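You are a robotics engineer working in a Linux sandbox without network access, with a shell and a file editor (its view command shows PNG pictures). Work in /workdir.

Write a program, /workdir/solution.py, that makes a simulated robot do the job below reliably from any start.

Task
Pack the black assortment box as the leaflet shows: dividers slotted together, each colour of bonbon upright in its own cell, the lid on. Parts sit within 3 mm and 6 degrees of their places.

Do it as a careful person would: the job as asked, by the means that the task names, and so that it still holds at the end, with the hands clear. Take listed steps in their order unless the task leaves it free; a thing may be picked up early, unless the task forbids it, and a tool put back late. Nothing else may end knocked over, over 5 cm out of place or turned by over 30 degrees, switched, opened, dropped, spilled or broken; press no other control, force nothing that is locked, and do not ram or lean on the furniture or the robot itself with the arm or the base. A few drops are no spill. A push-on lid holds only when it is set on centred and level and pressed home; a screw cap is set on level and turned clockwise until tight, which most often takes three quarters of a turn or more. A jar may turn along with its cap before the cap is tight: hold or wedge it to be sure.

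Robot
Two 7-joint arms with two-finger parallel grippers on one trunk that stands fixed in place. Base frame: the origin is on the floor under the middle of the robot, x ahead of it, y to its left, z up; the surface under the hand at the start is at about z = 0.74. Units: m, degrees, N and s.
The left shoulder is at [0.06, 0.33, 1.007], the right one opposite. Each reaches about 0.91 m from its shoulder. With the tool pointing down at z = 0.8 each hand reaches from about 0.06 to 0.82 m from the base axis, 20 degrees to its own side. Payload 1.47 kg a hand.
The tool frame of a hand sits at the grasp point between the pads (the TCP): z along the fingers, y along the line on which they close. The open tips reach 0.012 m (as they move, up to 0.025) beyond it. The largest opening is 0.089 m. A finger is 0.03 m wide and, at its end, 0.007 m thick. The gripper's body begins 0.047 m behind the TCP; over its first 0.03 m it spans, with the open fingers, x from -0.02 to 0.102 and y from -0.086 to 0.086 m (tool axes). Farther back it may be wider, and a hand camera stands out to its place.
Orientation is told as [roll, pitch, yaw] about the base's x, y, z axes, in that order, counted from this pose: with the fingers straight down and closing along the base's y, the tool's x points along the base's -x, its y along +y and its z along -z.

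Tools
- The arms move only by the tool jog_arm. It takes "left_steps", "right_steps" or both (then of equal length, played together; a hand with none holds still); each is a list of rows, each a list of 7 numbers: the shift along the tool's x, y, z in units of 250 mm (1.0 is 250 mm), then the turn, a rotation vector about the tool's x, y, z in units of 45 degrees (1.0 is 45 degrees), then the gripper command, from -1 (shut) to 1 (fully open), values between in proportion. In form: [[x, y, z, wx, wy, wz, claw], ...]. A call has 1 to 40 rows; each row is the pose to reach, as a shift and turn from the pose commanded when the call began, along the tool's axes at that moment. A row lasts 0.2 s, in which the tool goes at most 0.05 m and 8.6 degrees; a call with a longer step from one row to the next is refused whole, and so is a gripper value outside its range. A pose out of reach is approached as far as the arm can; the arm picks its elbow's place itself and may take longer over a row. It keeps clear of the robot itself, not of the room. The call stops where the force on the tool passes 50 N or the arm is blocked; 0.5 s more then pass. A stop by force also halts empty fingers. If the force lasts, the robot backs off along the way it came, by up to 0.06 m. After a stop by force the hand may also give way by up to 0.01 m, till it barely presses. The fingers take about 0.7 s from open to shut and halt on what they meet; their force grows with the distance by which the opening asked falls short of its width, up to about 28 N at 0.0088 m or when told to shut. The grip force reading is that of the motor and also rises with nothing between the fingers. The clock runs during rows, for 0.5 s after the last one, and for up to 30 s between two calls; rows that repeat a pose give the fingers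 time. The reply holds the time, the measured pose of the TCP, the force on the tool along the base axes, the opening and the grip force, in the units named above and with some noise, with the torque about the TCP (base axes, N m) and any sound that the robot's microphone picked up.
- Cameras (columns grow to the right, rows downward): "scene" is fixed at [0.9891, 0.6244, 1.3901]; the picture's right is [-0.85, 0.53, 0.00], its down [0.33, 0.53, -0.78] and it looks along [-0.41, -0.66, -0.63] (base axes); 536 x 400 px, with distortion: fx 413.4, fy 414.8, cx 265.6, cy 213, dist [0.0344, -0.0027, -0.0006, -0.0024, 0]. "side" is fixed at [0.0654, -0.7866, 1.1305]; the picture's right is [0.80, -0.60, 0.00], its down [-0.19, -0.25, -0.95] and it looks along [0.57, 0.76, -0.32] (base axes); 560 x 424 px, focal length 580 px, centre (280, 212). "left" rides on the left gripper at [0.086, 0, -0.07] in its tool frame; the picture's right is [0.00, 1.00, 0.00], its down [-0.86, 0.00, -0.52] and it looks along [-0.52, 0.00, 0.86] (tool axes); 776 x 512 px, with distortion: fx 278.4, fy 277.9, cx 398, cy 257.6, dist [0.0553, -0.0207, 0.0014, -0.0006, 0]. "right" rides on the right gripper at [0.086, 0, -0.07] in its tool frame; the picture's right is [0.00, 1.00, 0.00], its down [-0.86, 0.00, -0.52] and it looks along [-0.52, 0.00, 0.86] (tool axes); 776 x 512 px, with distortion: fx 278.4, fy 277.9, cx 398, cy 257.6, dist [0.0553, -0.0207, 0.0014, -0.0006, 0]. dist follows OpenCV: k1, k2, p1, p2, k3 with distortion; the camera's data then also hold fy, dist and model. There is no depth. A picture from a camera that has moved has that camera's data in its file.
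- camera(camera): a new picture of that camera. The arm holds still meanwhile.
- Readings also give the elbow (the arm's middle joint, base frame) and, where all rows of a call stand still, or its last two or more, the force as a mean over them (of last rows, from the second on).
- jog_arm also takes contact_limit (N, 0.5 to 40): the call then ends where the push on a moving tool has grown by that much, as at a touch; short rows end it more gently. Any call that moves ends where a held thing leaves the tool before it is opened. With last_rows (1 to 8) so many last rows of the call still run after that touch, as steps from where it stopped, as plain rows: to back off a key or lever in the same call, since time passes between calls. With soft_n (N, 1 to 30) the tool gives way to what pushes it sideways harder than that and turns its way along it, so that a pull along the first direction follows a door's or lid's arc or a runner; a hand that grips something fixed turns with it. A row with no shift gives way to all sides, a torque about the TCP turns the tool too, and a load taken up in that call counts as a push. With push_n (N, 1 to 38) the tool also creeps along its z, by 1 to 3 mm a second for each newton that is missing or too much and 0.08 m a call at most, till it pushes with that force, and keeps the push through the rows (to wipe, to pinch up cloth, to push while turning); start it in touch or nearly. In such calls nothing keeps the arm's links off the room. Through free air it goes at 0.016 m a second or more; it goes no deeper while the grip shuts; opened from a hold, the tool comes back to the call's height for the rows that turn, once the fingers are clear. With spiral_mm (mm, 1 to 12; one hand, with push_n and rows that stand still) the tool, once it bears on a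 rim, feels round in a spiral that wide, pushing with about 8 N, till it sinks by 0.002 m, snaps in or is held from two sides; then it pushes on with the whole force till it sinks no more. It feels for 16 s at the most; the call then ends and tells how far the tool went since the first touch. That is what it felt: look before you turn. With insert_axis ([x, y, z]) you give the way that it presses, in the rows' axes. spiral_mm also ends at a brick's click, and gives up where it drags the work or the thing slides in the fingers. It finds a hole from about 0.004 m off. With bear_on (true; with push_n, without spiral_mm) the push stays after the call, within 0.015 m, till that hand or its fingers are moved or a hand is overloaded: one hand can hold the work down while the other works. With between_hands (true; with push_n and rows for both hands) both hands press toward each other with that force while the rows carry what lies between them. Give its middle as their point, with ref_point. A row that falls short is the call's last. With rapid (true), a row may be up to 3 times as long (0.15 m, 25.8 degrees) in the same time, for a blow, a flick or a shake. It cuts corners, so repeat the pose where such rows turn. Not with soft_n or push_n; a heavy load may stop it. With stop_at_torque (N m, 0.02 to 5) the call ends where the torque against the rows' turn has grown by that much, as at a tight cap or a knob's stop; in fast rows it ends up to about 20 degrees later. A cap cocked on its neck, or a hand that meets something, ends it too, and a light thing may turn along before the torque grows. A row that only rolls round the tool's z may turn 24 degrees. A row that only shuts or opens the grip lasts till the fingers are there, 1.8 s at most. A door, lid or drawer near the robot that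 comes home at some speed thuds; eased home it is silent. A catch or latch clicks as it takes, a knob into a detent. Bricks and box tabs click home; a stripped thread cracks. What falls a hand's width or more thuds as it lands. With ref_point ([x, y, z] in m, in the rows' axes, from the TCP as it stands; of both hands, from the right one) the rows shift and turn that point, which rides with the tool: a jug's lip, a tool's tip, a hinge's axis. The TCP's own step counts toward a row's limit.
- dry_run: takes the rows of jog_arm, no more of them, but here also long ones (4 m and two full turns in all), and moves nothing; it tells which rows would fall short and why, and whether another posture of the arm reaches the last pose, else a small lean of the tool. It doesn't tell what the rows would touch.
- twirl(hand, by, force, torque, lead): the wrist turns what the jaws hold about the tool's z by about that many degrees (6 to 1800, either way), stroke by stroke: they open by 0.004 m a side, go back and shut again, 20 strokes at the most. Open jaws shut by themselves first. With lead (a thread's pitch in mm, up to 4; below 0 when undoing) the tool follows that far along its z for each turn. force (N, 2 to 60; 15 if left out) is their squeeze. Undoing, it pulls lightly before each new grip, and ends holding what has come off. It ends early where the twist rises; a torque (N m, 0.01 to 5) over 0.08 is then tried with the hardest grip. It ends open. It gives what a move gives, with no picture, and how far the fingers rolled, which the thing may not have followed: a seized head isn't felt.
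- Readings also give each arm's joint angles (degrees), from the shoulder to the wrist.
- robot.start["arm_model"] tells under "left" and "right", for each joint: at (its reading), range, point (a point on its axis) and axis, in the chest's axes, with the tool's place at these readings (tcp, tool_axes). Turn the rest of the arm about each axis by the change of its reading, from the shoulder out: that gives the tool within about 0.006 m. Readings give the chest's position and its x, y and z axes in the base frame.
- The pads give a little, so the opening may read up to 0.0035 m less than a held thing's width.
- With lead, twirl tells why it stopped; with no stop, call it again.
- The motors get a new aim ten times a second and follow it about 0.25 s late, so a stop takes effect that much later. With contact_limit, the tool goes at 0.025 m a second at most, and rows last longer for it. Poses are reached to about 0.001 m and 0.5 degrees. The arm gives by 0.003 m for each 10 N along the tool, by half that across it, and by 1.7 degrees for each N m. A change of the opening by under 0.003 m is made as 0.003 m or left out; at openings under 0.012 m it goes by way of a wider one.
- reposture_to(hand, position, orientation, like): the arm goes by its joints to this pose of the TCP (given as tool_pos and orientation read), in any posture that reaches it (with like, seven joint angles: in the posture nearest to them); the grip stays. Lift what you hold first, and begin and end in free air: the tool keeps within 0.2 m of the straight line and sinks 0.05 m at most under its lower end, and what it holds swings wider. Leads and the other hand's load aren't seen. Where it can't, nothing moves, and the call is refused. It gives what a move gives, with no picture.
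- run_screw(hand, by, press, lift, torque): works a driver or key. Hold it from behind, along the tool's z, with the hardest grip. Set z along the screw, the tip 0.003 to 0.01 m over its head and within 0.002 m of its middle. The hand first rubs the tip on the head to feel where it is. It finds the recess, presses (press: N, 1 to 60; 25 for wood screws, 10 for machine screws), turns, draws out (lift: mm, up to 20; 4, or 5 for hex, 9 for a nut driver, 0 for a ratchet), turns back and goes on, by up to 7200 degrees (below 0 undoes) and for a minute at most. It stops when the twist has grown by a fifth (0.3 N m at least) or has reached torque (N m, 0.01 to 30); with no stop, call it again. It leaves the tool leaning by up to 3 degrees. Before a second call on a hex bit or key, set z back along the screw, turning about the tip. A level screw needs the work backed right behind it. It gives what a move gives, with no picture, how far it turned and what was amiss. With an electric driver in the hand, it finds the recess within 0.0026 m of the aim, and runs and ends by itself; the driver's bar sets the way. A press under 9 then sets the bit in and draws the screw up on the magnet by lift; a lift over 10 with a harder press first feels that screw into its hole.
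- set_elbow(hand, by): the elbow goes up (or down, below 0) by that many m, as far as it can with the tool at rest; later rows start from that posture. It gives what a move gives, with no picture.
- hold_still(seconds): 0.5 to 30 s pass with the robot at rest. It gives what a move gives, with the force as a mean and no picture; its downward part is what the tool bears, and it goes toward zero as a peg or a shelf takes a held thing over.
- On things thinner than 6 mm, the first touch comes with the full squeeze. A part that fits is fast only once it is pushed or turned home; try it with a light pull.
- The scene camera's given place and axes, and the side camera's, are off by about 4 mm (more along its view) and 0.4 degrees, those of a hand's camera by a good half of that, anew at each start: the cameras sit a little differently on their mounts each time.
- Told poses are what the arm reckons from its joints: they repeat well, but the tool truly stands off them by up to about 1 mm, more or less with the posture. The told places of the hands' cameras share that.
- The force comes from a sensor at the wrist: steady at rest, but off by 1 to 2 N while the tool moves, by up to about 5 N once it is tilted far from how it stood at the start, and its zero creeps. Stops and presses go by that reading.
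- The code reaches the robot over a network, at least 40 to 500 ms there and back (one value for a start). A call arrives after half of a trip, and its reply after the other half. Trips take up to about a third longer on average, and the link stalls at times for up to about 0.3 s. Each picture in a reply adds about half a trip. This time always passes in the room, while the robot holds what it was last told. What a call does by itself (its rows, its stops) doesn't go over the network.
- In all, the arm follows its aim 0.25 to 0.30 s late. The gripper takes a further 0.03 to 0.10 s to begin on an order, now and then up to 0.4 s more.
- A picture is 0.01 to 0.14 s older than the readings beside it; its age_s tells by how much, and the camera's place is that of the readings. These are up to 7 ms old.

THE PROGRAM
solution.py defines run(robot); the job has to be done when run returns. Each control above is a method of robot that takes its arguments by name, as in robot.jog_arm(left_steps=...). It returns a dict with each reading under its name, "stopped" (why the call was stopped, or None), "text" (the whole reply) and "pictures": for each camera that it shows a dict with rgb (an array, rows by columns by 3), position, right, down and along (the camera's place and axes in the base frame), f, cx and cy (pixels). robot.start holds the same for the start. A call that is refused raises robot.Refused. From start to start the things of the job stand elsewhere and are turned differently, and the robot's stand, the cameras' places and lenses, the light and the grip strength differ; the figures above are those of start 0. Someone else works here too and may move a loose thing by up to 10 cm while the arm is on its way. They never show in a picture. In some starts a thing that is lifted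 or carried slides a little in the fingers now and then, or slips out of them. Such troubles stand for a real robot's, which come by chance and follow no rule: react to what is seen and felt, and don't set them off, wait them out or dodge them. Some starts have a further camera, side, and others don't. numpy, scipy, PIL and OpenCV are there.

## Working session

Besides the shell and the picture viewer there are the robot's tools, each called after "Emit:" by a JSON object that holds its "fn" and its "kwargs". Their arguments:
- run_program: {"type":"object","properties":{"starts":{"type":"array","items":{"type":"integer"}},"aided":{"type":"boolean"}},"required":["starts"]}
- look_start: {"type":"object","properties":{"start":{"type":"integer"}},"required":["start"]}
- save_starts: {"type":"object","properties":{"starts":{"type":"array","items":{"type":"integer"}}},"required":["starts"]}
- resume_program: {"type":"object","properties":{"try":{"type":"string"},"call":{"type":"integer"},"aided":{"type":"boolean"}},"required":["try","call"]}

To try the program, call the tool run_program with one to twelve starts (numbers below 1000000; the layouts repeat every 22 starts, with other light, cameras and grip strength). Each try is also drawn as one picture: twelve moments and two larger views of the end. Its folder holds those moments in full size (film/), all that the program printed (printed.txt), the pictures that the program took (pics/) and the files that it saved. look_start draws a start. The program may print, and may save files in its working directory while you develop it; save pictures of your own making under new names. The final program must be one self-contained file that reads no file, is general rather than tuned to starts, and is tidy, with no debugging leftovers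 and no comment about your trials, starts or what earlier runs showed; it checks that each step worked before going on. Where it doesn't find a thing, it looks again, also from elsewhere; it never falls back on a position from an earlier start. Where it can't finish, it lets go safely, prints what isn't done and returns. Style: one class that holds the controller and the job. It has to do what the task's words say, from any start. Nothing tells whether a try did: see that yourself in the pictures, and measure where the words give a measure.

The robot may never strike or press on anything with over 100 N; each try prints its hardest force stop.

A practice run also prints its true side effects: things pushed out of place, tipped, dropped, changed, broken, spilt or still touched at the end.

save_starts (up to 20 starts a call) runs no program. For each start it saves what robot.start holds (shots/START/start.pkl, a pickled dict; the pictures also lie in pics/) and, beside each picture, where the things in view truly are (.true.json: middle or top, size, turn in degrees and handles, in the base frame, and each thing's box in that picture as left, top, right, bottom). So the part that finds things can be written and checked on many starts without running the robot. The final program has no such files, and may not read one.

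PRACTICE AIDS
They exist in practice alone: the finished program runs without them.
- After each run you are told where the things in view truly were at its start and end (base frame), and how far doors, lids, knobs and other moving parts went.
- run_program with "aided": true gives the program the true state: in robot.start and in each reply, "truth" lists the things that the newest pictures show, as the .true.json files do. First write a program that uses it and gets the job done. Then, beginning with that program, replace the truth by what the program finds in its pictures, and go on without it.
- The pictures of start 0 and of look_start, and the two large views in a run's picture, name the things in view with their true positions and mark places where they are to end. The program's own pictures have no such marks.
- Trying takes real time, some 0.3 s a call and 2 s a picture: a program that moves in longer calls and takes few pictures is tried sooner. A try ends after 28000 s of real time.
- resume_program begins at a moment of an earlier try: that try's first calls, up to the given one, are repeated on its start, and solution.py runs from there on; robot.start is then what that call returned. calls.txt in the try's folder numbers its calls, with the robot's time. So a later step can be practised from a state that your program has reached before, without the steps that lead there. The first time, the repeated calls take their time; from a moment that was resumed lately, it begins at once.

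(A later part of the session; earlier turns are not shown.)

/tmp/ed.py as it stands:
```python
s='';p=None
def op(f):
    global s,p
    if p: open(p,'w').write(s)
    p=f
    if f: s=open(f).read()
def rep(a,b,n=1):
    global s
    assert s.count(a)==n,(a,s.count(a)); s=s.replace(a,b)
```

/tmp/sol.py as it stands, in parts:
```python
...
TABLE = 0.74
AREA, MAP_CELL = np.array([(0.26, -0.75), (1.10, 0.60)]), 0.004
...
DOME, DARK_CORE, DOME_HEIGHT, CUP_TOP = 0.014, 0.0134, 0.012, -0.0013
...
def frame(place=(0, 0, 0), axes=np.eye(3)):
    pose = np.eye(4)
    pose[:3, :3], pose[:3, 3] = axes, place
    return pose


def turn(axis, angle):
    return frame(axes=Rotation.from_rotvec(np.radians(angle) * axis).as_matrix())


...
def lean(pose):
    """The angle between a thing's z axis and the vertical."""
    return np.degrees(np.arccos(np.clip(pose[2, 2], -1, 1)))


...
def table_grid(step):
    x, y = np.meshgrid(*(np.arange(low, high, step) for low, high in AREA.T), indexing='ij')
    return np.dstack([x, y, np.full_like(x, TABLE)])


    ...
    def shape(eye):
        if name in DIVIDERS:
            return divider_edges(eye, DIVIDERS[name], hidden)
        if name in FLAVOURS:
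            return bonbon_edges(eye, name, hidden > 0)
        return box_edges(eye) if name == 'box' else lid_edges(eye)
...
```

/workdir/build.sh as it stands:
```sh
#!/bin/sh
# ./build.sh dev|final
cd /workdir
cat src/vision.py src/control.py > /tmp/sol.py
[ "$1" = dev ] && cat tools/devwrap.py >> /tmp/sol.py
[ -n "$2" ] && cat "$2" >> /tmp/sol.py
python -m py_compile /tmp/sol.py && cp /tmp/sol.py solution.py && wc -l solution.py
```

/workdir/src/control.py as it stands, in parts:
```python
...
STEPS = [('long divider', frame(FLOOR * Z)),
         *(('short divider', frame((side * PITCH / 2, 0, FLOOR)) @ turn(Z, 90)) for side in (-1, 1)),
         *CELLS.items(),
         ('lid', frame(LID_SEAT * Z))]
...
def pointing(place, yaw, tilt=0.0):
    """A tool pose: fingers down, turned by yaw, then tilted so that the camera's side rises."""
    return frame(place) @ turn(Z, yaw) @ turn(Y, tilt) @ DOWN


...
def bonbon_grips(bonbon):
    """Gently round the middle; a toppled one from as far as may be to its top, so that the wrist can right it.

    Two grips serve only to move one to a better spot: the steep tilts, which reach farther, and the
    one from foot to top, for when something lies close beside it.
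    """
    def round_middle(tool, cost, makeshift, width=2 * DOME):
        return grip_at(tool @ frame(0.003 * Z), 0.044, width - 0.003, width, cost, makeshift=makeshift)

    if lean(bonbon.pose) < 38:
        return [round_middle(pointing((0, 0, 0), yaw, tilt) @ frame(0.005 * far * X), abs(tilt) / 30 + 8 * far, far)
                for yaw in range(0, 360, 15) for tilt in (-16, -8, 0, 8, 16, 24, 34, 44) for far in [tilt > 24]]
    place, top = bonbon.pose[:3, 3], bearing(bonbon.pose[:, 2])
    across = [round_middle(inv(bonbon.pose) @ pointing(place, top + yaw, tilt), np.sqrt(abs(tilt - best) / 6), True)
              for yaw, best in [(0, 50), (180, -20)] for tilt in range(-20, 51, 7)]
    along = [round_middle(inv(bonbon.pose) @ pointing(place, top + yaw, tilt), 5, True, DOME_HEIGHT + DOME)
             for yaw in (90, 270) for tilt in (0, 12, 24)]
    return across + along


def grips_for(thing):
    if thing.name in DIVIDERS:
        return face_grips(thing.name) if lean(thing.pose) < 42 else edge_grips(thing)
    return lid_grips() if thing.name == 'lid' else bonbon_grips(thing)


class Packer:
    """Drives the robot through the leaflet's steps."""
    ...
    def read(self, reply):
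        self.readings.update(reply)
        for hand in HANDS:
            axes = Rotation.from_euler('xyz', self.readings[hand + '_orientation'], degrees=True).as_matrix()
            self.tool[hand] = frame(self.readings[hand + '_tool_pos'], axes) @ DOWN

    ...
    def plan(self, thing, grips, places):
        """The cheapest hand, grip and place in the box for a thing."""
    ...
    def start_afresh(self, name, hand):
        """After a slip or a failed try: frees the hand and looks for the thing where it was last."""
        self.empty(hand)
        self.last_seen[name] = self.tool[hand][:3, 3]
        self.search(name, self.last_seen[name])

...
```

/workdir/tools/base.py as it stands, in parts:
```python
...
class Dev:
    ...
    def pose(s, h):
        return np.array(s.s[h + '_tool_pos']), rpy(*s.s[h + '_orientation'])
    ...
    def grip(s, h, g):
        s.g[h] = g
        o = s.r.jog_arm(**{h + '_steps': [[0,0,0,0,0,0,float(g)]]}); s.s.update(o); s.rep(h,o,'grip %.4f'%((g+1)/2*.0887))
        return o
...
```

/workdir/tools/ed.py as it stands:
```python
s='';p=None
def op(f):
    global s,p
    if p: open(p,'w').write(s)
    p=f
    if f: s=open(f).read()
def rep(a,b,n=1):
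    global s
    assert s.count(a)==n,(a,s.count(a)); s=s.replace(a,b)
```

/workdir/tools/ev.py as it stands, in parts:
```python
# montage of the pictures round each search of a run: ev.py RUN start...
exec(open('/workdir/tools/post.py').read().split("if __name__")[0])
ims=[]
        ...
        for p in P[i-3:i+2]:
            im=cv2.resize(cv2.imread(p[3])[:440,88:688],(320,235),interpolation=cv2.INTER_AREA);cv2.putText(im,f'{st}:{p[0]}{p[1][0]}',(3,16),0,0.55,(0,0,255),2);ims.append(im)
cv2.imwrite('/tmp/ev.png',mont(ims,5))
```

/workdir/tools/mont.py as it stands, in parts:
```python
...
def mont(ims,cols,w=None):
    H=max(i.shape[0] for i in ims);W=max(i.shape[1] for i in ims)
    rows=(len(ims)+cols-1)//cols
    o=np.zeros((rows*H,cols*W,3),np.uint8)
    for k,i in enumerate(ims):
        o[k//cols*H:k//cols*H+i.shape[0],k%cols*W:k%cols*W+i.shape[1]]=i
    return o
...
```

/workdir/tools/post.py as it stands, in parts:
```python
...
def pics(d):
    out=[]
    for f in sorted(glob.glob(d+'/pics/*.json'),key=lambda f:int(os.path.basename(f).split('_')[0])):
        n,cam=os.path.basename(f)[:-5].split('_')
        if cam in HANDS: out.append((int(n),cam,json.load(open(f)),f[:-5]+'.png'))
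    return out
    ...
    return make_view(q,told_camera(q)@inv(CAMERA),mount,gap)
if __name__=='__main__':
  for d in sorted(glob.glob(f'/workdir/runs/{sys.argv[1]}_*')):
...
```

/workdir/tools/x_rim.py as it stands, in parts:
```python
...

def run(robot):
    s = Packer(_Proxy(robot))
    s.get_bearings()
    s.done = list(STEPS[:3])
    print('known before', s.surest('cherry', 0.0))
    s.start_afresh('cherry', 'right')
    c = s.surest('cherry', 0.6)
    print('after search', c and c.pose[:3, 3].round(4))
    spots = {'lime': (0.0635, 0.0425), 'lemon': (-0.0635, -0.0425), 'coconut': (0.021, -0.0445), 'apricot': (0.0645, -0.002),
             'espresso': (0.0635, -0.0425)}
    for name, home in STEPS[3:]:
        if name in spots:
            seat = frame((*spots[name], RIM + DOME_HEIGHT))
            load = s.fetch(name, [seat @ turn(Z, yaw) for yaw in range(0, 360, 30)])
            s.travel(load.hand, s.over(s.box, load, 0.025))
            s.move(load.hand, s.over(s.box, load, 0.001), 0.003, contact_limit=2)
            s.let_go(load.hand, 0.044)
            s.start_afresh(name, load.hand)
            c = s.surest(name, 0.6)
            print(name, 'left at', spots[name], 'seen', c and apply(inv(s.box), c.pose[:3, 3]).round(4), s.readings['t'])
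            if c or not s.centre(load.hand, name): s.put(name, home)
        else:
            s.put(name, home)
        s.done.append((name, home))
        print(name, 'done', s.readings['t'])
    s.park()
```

```bash
cd /workdir && python3 - <<'E'
s=open('tools/x_rim.py').read()
s=s.replace("s.done = list(STEPS[:3])","s.done = list(STEPS[:6])")
a=s.index("    print('known before'"); b=s.index("    spots =")
s=s[:a]+"    s.start_afresh('coconut', 'right')\n"+s[b:]
s=s.replace("'coconut': (0.021, -0.0445), ","").replace("STEPS[3:]","STEPS[6:]")
s=s.replace("def run(robot):","""_take = Packer.take
def _t(s, thing, plan, **k):
    r = _take(s, thing, plan, **k)
    print('  take', thing.name, thing.pose[:3, 3].round(3), round(lean(thing.pose)), plan.hand, round(plan.grip.width, 3), round(plan.cost, 1), bool(r), s.readings[plan.hand + '_finger_gap'], s.readings[plan.hand + '_grasp_force'])
    return r
Packer.take = _t

def run(robot):""")
open('tools/x_rim2.py','w').write(s)
E
./build.sh final tools/x_rim2.py
```

```text
1589 solution.py
```

Emit:
{"fn": "resume_program", "kwargs": {"try": "057_start169", "call": 238}}

```text
start 169: the program crashed; ended at 767 s after 154 calls; force stops 0; side effects: none; picture: runs/058_start169/film.png
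truly, at the start (base frame, m): long divider middle [0.685, 0.196, 0.755], turned -97.0 degrees; short divider middle [0.606, 0.206, 0.755], turned -97.0 degrees; short divider middle [0.645, 0.201, 0.755], turned -97.0 degrees; lemon bonbon middle [0.545, -0.326, 0.753], turned -24.0 degrees; espresso bonbon middle [0.534, -0.038, 0.753], turned 66.0 degrees; cherry bonbon middle [0.639, -0.184, 0.761], turned 98.0 degrees; apricot bonbon middle [0.537, 0.088, 0.753], turned -147.0 degrees; coconut bonbon middle [0.743, -0.147, 0.753], turned 119.0 degrees; lime bonbon middle [0.738, -0.242, 0.753], turned -64.0 degrees; clear gift lid middle [0.863, 0.163, 0.766], turned -101.0 degrees; rose bonbon middle [0.602, -0.258, 0.761], turned -90.0 degrees; divider holder middle [0.645, 0.201, 0.746], turned -97.0 degrees; marble slab middle [0.633, -0.285, 0.744], turned -90.0 degrees; blueberry bonbon middle [0.664, -0.312, 0.761], turned -90.0 degrees; assortment box middle [0.653, -0.04, 0.751], turned -90.0 degrees
truly, at the end (base frame, m): long divider middle [0.652, -0.039, 0.757], turned 90.0 degrees; short divider middle [0.652, -0.06, 0.757], turned 180.0 degrees; short divider middle [0.652, -0.018, 0.757], turned 0.0 degrees; lemon bonbon middle [0.545, -0.326, 0.753], turned -24.0 degrees; espresso bonbon middle [0.631, -0.081, 0.759], turned -13.0 degrees; cherry bonbon middle [0.673, 0.003, 0.759], turned 67.0 degrees; apricot bonbon middle [0.631, -0.04, 0.759], turned -149.0 degrees; coconut bonbon middle [0.631, 0.003, 0.759], turned -108.0 degrees; lime bonbon middle [0.765, 0.006, 0.753], turned -124.0 degrees; clear gift lid middle [0.863, 0.163, 0.766], turned -101.0 degrees; assortment box middle [0.652, -0.039, 0.751], turned -90.0 degrees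; divider holder middle [0.642, 0.202, 0.746], turned -97.0 degrees; rose bonbon middle [0.602, -0.258, 0.761], turned -90.0 degrees; marble slab middle [0.633, -0.285, 0.744], turned -90.0 degrees; blueberry bonbon middle [0.664, -0.312, 0.761], turned -90.0 degrees; leaflet middle [0.886, -0.184, 0.873], turned -88.0 degrees
  take coconut [ 0.724 -0.049  0.758] 0 right 0.028 2.3 True 0.0272 7.0
coconut done 539.9
  take apricot [0.538 0.089 0.752] 0 right 0.028 -0.3 True 0.0275 7.6
apricot left at (0.0645, -0.002) seen [ 0.1194 -0.0086  0.017 ] 573.8
  take apricot [ 0.644 -0.157  0.757] 0 right 0.028 -0.0 False 0.044 0.2
  take apricot [ 0.643 -0.16   0.755] 99 right 0.028 0.8 True 0.0272 5.9
  take apricot [ 0.471 -0.153  0.758] 0 right 0.028 -0.3 True 0.0272 6.5
  take apricot [ 0.531 -0.11   0.752] 0 right 0.028 -0.3 True 0.0272 7.1
apricot done 660.9
  take espresso [ 0.534 -0.037  0.753] 0 right 0.028 -0.4 True 0.0269 4.8
espresso left at (0.0635, -0.0425) seen [ 0.0666 -0.1105  0.0141] 685.9
  take espresso [ 0.542 -0.105  0.754] 85 right 0.028 0.0 True 0.0275 6.5
  take espresso [ 0.478 -0.11   0.757] 0 right 0.028 -0.4 True 0.0269 6.7
espresso done 750.6
Traceback (most recent call last):
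  File "solution.py", line 1586, in run
    s.put(name, home)
    ~~~~~^^^^^^^^^^^^
  File "solution.py", line 1516, in put
    self.check_cells()
    ~~~~~~~~~~~~~~~~^^
  File "solution.py", line 1509, in check_cells
    raise RuntimeError(f'the {name} no longer stands in the middle of its cell')
RuntimeError: the lime no longer stands in the middle of its cell
```

```bash
cd /workdir && python3 - <<'E'
s=open('tools/x_rim.py').read()
s=s.replace("def run(robot):","""_take, _grips, _used = Packer.take, bonbon_grips, set()
def _t(s, thing, plan, **k):
    r = _take(s, thing, plan, **k)
    if r and plan.grip.width == DOME_HEIGHT + DOME: _used.add(thing.name)
    print('  take', thing.name, thing.pose[:3, 3].round(3), round(lean(thing.pose)), plan.hand, round(plan.grip.width, 3), round(plan.cost, 1), bool(r), s.readings[plan.hand + '_finger_gap'], s.readings[plan.hand + '_grasp_force'])
    return r
Packer.take = _t
def bonbon_grips(b):
    g = _grips(b)
    return g[-6:] if lean(b.pose) >= 38 and b.name not in _used else g

def run(robot):""")
open('tools/x_rim2.py','w').write(s)
E
./build.sh final tools/x_rim2.py; cat > /tmp/pl.py <<'E'
exec(open('/workdir/tools/rv.py').read())
s=Packer.__new__(Packer);s.box=frame((0.653,-0.04,TABLE))@turn(Z,-90);s.done=[];s.bad_grips=[]
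s.to_tall=np.ones(table_grid(MAP_CELL).shape[:2]);s.to_low=s.to_tall
for yaw in (0,60,130,220):
  row=[]
  for d in (0.028,0.035,0.042,0.05,0.07):
    c=Record(name='coconut',pose=frame((0.52,-0.07,0.754))@turn(Z,yaw)@turn(Y,90),votes=20)
    s.sightings=[c,Record(name='espresso',pose=frame(c.pose[:3,3]+d*c.pose[:3,1]),votes=2)]
    p=s.plan(c,grips_for(c),[frame()]);row.append((d,p.grip.width,round(float(p.cost),1)))
  print(yaw,row)
E
python3 /tmp/pl.py
```

```text
1596 solution.py
0 [(0.028, 0.026000000000000002, 4.9), (0.035, 0.026000000000000002, 4.8), (0.042, 0.026000000000000002, 4.8), (0.05, 0.028, 1.6), (0.07, 0.028, 0.0)]
60 [(0.028, 0.026000000000000002, 5.1), (0.035, 0.026000000000000002, 4.8), (0.042, 0.026000000000000002, 4.8), (0.05, 0.028, 1.6), (0.07, 0.028, 0.0)]
130 [(0.028, 0.026000000000000002, 5.0), (0.035, 0.026000000000000002, 4.8), (0.042, 0.026000000000000002, 4.8), (0.05, 0.028, 1.5), (0.07, 0.028, -0.0)]
220 [(0.028, 0.026000000000000002, 4.9), (0.035, 0.026000000000000002, 4.8), (0.042, 0.026000000000000002, 4.8), (0.05, 0.028, 1.6), (0.07, 0.028, 0.0)]
```

Emit:
{"fn": "resume_program", "kwargs": {"try": "054_start169", "call": 90}}

```text
start 169: the program crashed; ended at 829 s after 316 calls; force stops 0; side effects: none; picture: runs/059_start169/film.png
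truly, at the start (base frame, m): long divider middle [0.685, 0.196, 0.755], turned -97.0 degrees; short divider middle [0.606, 0.206, 0.755], turned -97.0 degrees; short divider middle [0.645, 0.201, 0.755], turned -97.0 degrees; lemon bonbon middle [0.545, -0.326, 0.753], turned -24.0 degrees; espresso bonbon middle [0.534, -0.038, 0.753], turned 66.0 degrees; cherry bonbon middle [0.639, -0.184, 0.761], turned 98.0 degrees; apricot bonbon middle [0.537, 0.088, 0.753], turned -147.0 degrees; coconut bonbon middle [0.743, -0.147, 0.753], turned 119.0 degrees; lime bonbon middle [0.738, -0.242, 0.753], turned -64.0 degrees; clear gift lid middle [0.863, 0.163, 0.766], turned -101.0 degrees; rose bonbon middle [0.602, -0.258, 0.761], turned -90.0 degrees; divider holder middle [0.645, 0.201, 0.746], turned -97.0 degrees; marble slab middle [0.633, -0.285, 0.744], turned -90.0 degrees; blueberry bonbon middle [0.664, -0.312, 0.761], turned -90.0 degrees; assortment box middle [0.653, -0.04, 0.751], turned -90.0 degrees
truly, at the end (base frame, m): long divider middle [0.654, -0.039, 0.757], turned 90.0 degrees; short divider middle [0.654, -0.061, 0.757], turned -180.0 degrees; short divider middle [0.654, -0.018, 0.757], turned 0.0 degrees; lemon bonbon middle [0.676, -0.081, 0.759], turned -97.0 degrees; espresso bonbon middle [0.534, -0.038, 0.753], turned 66.0 degrees; cherry bonbon middle [0.676, 0.003, 0.759], turned 65.0 degrees; apricot bonbon middle [0.537, 0.088, 0.753], turned -147.0 degrees; coconut bonbon middle [0.587, -0.072, 0.754], turned 57.0 degrees; lime bonbon middle [0.675, -0.039, 0.759], turned -135.0 degrees; clear gift lid middle [0.863, 0.163, 0.766], turned -101.0 degrees; assortment box middle [0.654, -0.039, 0.751], turned -90.0 degrees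; rose bonbon middle [0.602, -0.258, 0.761], turned -90.0 degrees; marble slab middle [0.633, -0.285, 0.744], turned -90.0 degrees; blueberry bonbon middle [0.664, -0.312, 0.761], turned -90.0 degrees; divider holder middle [0.642, 0.202, 0.746], turned -97.0 degrees; leaflet middle [0.886, -0.184, 0.873], turned -88.0 degrees
 0.755] 0 right 0.028 -0.3 True 0.0269 5.8
lemon left at (-0.0635, -0.0425) seen [-0.0403 -0.1398  0.0144] 543.5
  take lemon [ 0.514 -0.001  0.754] 0 right 0.028 -0.3 True 0.0272 5.9
lemon done 575.9
  take coconut [ 0.75  -0.146  0.754] 0 right 0.028 1.0 True 0.0272 6.3
coconut left at (0.021, -0.0445) seen [ 0.0308 -0.0656  0.0175] 604.3
  take coconut [ 0.589 -0.071  0.757] 0 right 0.028 2.0 False 0.0435 0.1
  take coconut [ 0.588 -0.072  0.756] 99 right 0.026 11.6 False 0.0435 0.1
  take coconut [ 0.589 -0.071  0.756] 99 right 0.026 11.5 False 0.0435 0.0
  take coconut [ 0.589 -0.072  0.757] 99 left 0.026 11.7 False 0.0435 0.1
  take coconut [ 0.587 -0.073  0.758] 99 left 0.026 14.3 False 0.0435 0.1
  take coconut [ 0.587 -0.073  0.757] 99 right 0.026 14.7 False 0.0435 0.1
  take coconut [ 0.589 -0.072  0.756] 99 left 0.026 15.5 False 0.0435 0.1
  take coconut [ 0.587 -0.073  0.758] 99 right 0.026 17.9 False 0.0435 0.1
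  take coconut [ 0.588 -0.072  0.756] 99 left 0.026 16.1 False 0.0435 0.0
  take coconut [ 0.587 -0.073  0.758] 99 left 0.026 18.5 False 0.0435 0.1
  take coconut [ 0.587 -0.073  0.757] 99 right 0.026 21.6 False 0.0435 0.1
  take coconut [ 0.588 -0.072  0.757] 99 left 0.026 19.7 False 0.0435 0.0
  take coconut [ 0.587 -0.073  0.758] 99 left 0.026 22.3 False 0.0435 0.1
  take coconut [ 0.587 -0.074  0.758] 99 right 0.026 24.8 False 0.0435 0.1
  take coconut [ 0.588 -0.071  0.757] 99 left 0.026 23.6 False 0.0435 0.1
  take coconut [ 0.587 -0.073  0.758] 99 left 0.026 26.2 False 0.0435 0.0
  take coconut [ 0.586 -0.074  0.757] 99 right 0.026 27.8 False 0.0435 0.0
  take coconut [ 0.588 -0.072  0.757] 99 right 0.026 26.9 False 0.0435 0.1
  take coconut [ 0.589 -0.07   0.757] 99 left 0.026 23.9 False 0.0435 0.0
  take coconut [ 0.587 -0.073  0.758] 99 right 0.026 31.4 False 0.0435 0.0
Traceback (most recent call last):
  File "solution.py", line 1591, in run
    if c or not s.centre(load.hand, name): s.put(name, home)
                                           ~~~~~^^^^^^^^^^^^
  File "solution.py", line 1517, in put
    load = self.fetch(name, [seat @ turn(Z, yaw) for yaw in yaws])
  File "solution.py", line 1202, in fetch
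    raise RuntimeError(f'the {name} could not be gripped')
RuntimeError: the coconut could not be gripped
```

```bash
cd /workdir && ./build.sh final >/dev/null; head -24 runs/059_start169/printed.txt; cat > /tmp/r59.py <<'E'
exec(open('/workdir/tools/post.py').read().split("if __name__")[0])
P=pics('/workdir/runs/059_start169')
ims=[]
for p in P[-44:-36]:
    im=cv2.resize(cv2.imread(p[3])[:400,138:638],(400,320),interpolation=cv2.INTER_AREA);cv2.putText(im,f'{p[0]}{p[1][0]}',(3,16),0,0.55,(0,0,255),2);ims.append(im)
cv2.imwrite('/tmp/ev.png',mont(ims,4))
E
python3 /tmp/r59.py
```

```text
known before None
after search [ 0.6179 -0.1023  0.7749]
  take cherry [ 0.618 -0.102  0.775] 0 right 0.028 0.4 True 0.0272 6.4
cherry done 248.4
  take lime [ 0.737 -0.239  0.754] 0 right 0.028 1.0 True 0.0272 7.2
lime left at (0.0635, 0.0425) seen [0.116  0.0523 0.0135] 296.5
  take lime [ 0.707 -0.156  0.754] 134 right 0.026 17.6 False 0.0435 0.2
  take lime [ 0.707 -0.156  0.755] 134 right 0.026 15.7 False 0.0435 0.0
  take lime [ 0.706 -0.154  0.757] 134 right 0.026 17.1 False 0.0435 0.0
  take lime [ 0.707 -0.156  0.755] 134 right 0.026 15.5 False 0.0435 0.1
  take lime [ 0.706 -0.155  0.756] 134 right 0.026 16.7 False 0.0435 0.0
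  take lime [ 0.707 -0.156  0.755] 134 right 0.026 18.8 False 0.0435 0.0
  take lime [ 0.708 -0.156  0.755] 134 right 0.026 18.6 True 0.0281 14.4
  take lime [ 0.483 -0.145  0.754] 132 right 0.028 -0.0 True 0.0275 7.2
  take lime [ 0.481 -0.129  0.755] 0 right 0.028 -0.3 False 0.0435 0.0
  take lime [ 0.482 -0.13   0.756] 97 right 0.028 -0.1 True 0.0275 7.2
  take lime [ 0.473 -0.132  0.766] 0 right 0.028 -0.3 True 0.0272 5.4
  take lime [ 0.551 -0.092  0.752] 0 right 0.028 -0.3 True 0.0275 6.8
lime done 512.8
  take lemon [ 0.545 -0.322  0.755] 0 right 0.028 -0.3 True 0.0269 5.8
lemon left at (-0.0635, -0.0425) seen [-0.0403 -0.1398  0.0144] 543.5
  take lemon [ 0.514 -0.001  0.754] 0 right 0.028 -0.3 True 0.0272 5.9
lemon done 575.9
  take coconut [ 0.75  -0.146  0.754] 0 right 0.028 1.0 True 0.0272 6.3
```

View /tmp/ev.png

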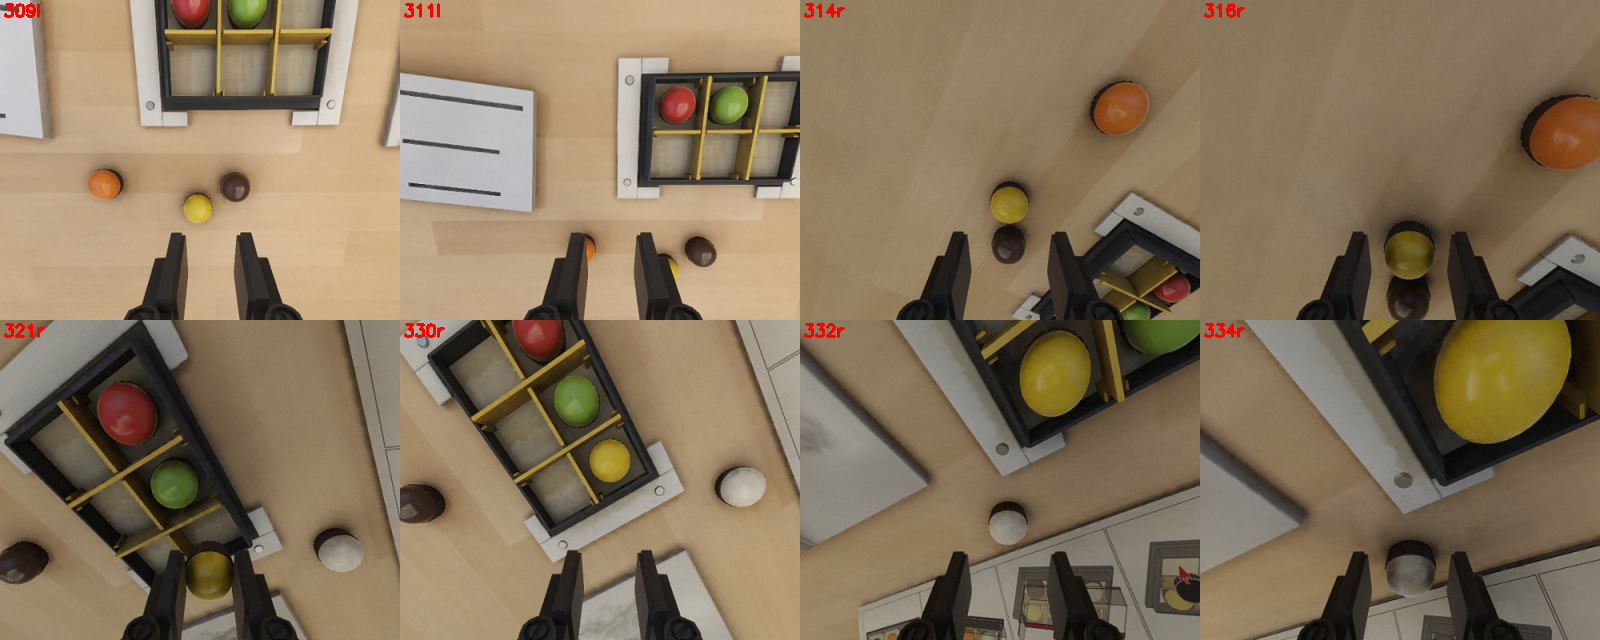

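```bash
cd /workdir && python3 - <<'E'
exec(open('tools/ed.py').read())
op('src/control.py')
rep('''    Two grips serve only to move one to a better spot: the steep tilts, which reach farther, and the
    one from foot to top, for when something lies close beside it.
''','''    Some grips serve only to move one to a better spot: the steep tilts, which reach farther, and those
    that take a toppled one askew or from foot to top, for when something lies close beside it.
''')
rep('''    along = [round_middle(inv(bonbon.pose) @ pointing(place, top + yaw, tilt), 5, True, DOME_HEIGHT + DOME)
             for yaw in (90, 270) for tilt in (0, 12, 24)]
    return across + along
''','''    askew = [round_middle(inv(bonbon.pose) @ pointing(place, top + yaw, tilt), 5, True, DOME_HEIGHT + DOME)
             for yaw in range(0, 360, 30) if yaw % 180 for tilt in (0, 12, 24)]
    return across + askew
''')
op(None)
E
sed -i 's/g\[-6:\]/g[-30:]/' tools/x_rim2.py; ./build.sh final tools/x_rim2.py
```

```text
1596 solution.py
```

Emit:
{"fn": "resume_program", "kwargs": {"try": "054_start169", "call": 90}}

```text
start 169: the program ran to its end; ended at 928 s after 385 calls; force stops 0; side effects: none; picture: runs/060_start169/film.png
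truly, at the start (base frame, m): long divider middle [0.685, 0.196, 0.755], turned -97.0 degrees; short divider middle [0.606, 0.206, 0.755], turned -97.0 degrees; short divider middle [0.645, 0.201, 0.755], turned -97.0 degrees; lemon bonbon middle [0.545, -0.326, 0.753], turned -24.0 degrees; espresso bonbon middle [0.534, -0.038, 0.753], turned 66.0 degrees; cherry bonbon middle [0.639, -0.184, 0.761], turned 98.0 degrees; apricot bonbon middle [0.537, 0.088, 0.753], turned -147.0 degrees; coconut bonbon middle [0.743, -0.147, 0.753], turned 119.0 degrees; lime bonbon middle [0.738, -0.242, 0.753], turned -64.0 degrees; clear gift lid middle [0.863, 0.163, 0.766], turned -101.0 degrees; rose bonbon middle [0.602, -0.258, 0.761], turned -90.0 degrees; divider holder middle [0.645, 0.201, 0.746], turned -97.0 degrees; marble slab middle [0.633, -0.285, 0.744], turned -90.0 degrees; blueberry bonbon middle [0.664, -0.312, 0.761], turned -90.0 degrees; assortment box middle [0.653, -0.04, 0.751], turned -90.0 degrees
truly, at the end (base frame, m): long divider middle [0.654, -0.04, 0.757], turned 90.0 degrees; short divider middle [0.654, -0.061, 0.757], turned -180.0 degrees; short divider middle [0.654, -0.019, 0.757], turned 0.0 degrees; lemon bonbon middle [0.674, -0.082, 0.758], turned -167.0 degrees; espresso bonbon middle [0.634, -0.082, 0.759], turned 9.0 degrees; cherry bonbon middle [0.674, 0.003, 0.759], turned 66.0 degrees; apricot bonbon middle [0.633, -0.04, 0.759], turned -32.0 degrees; coconut bonbon middle [0.633, 0.002, 0.759], turned -151.0 degrees; lime bonbon middle [0.675, -0.04, 0.759], turned -124.0 degrees; clear gift lid middle [0.655, -0.04, 0.772], turned -90.0 degrees; rose bonbon middle [0.599, -0.258, 0.761], turned -89.0 degrees; marble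 slab middle [0.631, -0.284, 0.744], turned -89.0 degrees; blueberry bonbon middle [0.662, -0.311, 0.761], turned -89.0 degrees; divider holder middle [0.642, 0.202, 0.746], turned -97.0 degrees
re None
after search [ 0.618  -0.1024  0.7751]
  take cherry [ 0.618 -0.102  0.775] 0 right 0.028 0.4 True 0.0272 6.3
cherry done 218.2
  take lime [ 0.737 -0.239  0.754] 0 right 0.028 1.0 True 0.0272 7.0
lime left at (0.0635, 0.0425) seen [0.0739 0.0575 0.0172] 254.3
  take lime [ 0.712 -0.114  0.757] 0 right 0.028 0.9 False 0.0435 0.1
  take lime [ 0.712 -0.113  0.761] 99 right 0.026 8.8 True 0.0284 14.2
  take lime [ 0.464 -0.111  0.754] 0 right 0.028 -0.3 False 0.044 0.1
  take lime [ 0.464 -0.111  0.754] 97 right 0.028 0.4 True 0.0269 5.1
  take lime [ 0.47  -0.133  0.757] 0 right 0.028 -0.3 True 0.0272 4.4
lime done 386.6
  take lemon [ 0.544 -0.32   0.758] 0 right 0.028 -0.3 True 0.0269 5.8
lemon left at (-0.0635, -0.0425) seen [ 0.1609 -0.1516  0.0166] 428.0
  take lemon [ 0.502 -0.201  0.757] 0 right 0.028 -0.3 False 0.0444 0.0
  take lemon [ 0.503 -0.203  0.755] 98 right 0.026 4.8 True 0.0275 13.6
  take lemon [ 0.482 -0.209  0.752] 0 right 0.028 -0.3 False 0.0435 0.0
  take lemon [ 0.483 -0.209  0.755] 97 right 0.028 -0.1 True 0.0272 6.6
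  take lemon [ 0.473 -0.213  0.75 ] 0 right 0.028 -0.3 True 0.0269 5.1
lemon done 534.4
  take coconut [ 0.744 -0.146  0.753] 0 right 0.028 0.9 True 0.0272 6.2
coconut left at (0.021, -0.0445) seen [ 0.0248 -0.1107  0.018 ] 562.1
  take coconut [ 0.544 -0.064  0.758] 0 right 0.028 0.4 False 0.0435 0.1
  take coconut [ 0.542 -0.064  0.756] 88 right 0.026 5.4 True 0.0245 3.3
  take coconut [ 0.46  -0.109  0.759] 0 right 0.028 -0.3 False 0.0444 0.1
  take coconut [ 0.46  -0.109  0.756] 99 right 0.028 -0.1 True 0.0272 8.3
  take coconut [ 0.488 -0.124  0.755] 0 right 0.028 -0.3 True 0.0272 5.8
coconut done 668.1
  take apricot [0.538 0.088 0.754] 0 right 0.028 -0.3 True 0.0272 4.6
apricot left at (0.0645, -0.002) seen [0.1197 0.0221 0.0163] 693.5
  take apricot [ 0.676 -0.159  0.756] 0 right 0.028 -0.1 False 0.044 0.1
  take apricot [ 0.676 -0.159  0.755] 98 right 0.026 5.1 True 0.0248 5.2
  take apricot [ 0.493 -0.175  0.755] 0 right 0.028 -0.3 False 0.044 0.0
  take apricot [ 0.493 -0.176  0.756] 84 right 0.028 -0.1 True 0.0275 7.2
  take apricot [ 0.477 -0.17   0.757] 0 right 0.028 -0.3 True 0.0272 6.2
apricot done 797.2
  take espresso [ 0.535 -0.042  0.757] 0 right 0.028 -0.4 True 0.0272 5.1
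espresso left at (0.0635, -0.0425) seen None 821.6
  take espresso [ 0.612 -0.102  0.774] 0 right 0.028 0.3 True 0.0275 6.1
espresso done 883.9
  take lid [0.863 0.162 0.741] 0 left 0.052 1.3 True 0.052 25.8
lid done 923.3
```

```bash
cd /workdir && ./build.sh final && awk 'length>120' solution.py | wc -l && python3 -c "import solution" && cp solution.py tools/final_061.py && diff tools/final_054.py solution.py; tail -5 solution.py; grep -c "^class" solution.py; grep -n "print(\|open(" solution.py
```

```text
1547 solution.py
0
536,537c536,537
< def find_bonbons(view, allowed, height=0.016):
<     """The bonbons in sight at the places that allowed accepts, the clearest first, all taken as upright."""
---
> def guess_bonbons(view, allowed, height=0.016):
>     """A match for each round spot that has a bonbon's tones, at the places that allowed accepts."""
546,551c546,553
<     fits = []
<     for place in grid[peaks][np.argsort(-score[peaks])][:40]:
<         match = match_bonbon(view, place)
<         if match.dome > 0.6 and match.cup > 0.45:
<             tilt = 8 * (lean(match.pose) > 1)
<             fits.append(fit_thing(match.flavour, match.pose, [view], (3, 3, 4, tilt, tilt, 0), (4, 3, 2, 2)))
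---
>     matches = [match_bonbon(view, place) for place in grid[peaks][np.argsort(-score[peaks])][:40]]
>     return [match for match in matches if match.dome > 0.6 and match.cup > 0.45]
> 
> 
> def find_bonbons(view, allowed, height=0.016):
>     """The bonbons in sight at the places that allowed accepts, the clearest first, all taken as upright."""
>     fits = [fit_thing(match.flavour, match.pose, [view], (3, 3, 4, tilt, tilt, 0), (4, 3, 2, 2))
>             for match in guess_bonbons(view, allowed, height) for tilt in [8 * (lean(match.pose) > 1)]]
555a558,565
> def find_perched(name, views, box):
>     """The bonbon that has come to rest on the box's rim or on the dividers; it takes two views."""
>     height, half = RIM + DOME_HEIGHT, np.add(BOX_OUTSIDE, 0.01)
>     fits = [fit_thing(name, found.pose, views, (4, 4, 6, 0, 0, 0), (6, 4, 3, 2, 2)) for view in views
>             for found in find_bonbons(view, lambda points: within(box, half, points), height) if found.name == name]
>     return [found for found in good(fits, 0.5, 45) if found.pose[2, 3] > TABLE + height - 0.004][:1]
> 
> 
591a602,608
> def find_toppled(name, views, known, allowed):
>     """The bonbon that lies anyhow, perhaps with its cup up, and isn't one of the known things; it takes two views."""
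>     poses = [match.pose for view in views for match in guess_bonbons(view, allowed)
>              if match.flavour in (name, 'espresso') and all(apart(match.pose, thing.pose) > 0.02 for thing in known)]
>     return good((best_stance(Record(name=name, pose=pose, hidden=0.0), views) for pose in poses), 0.8, 40)[:1]
> 
> 
760c777,778
<     The steep tilts reach farther, and serve to move an upright one to a better spot.
---
>     Some grips serve only to move one to a better spot: the steep tilts, which reach farther, and those
>     that take a toppled one askew or from foot to top, for when something lies close beside it.
762,763c780,781
<     def round_middle(tool, cost, makeshift):
<         return grip_at(tool @ frame(0.003 * Z), 0.044, 0.025, 2 * DOME, cost, makeshift=makeshift)
---
>     def round_middle(tool, cost, makeshift, width=2 * DOME):
>         return grip_at(tool @ frame(0.003 * Z), 0.044, width - 0.003, width, cost, makeshift=makeshift)
769,770c787,791
<     return [round_middle(inv(bonbon.pose) @ pointing(place, top + yaw, tilt), np.sqrt(abs(tilt - best) / 6), True)
<             for yaw, best in [(0, 50), (180, -20)] for tilt in range(-20, 51, 7)]
---
>     across = [round_middle(inv(bonbon.pose) @ pointing(place, top + yaw, tilt), np.sqrt(abs(tilt - best) / 6), True)
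>               for yaw, best in [(0, 50), (180, -20)] for tilt in range(-20, 51, 7)]
>     askew = [round_middle(inv(bonbon.pose) @ pointing(place, top + yaw, tilt), 5, True, DOME_HEIGHT + DOME)
>              for yaw in range(0, 360, 30) if yaw % 180 for tilt in (0, 12, 24)]
>     return across + askew
1072a1094,1096
>             toppled = [] if self.surest(name, 0.6) else find_toppled(name, views, known, self.is_open_table)
>             for bonbon in find_perched(name, views, self.box) or toppled:
>                 self.remember(bonbon)
            self.park()


def run(robot):
    Packer(robot).pack()
1
1539:            print(f'Stopped: {trouble}. Not done: ' + ', '.join(name for name, _ in STEPS[len(self.done):]) + '.')
```

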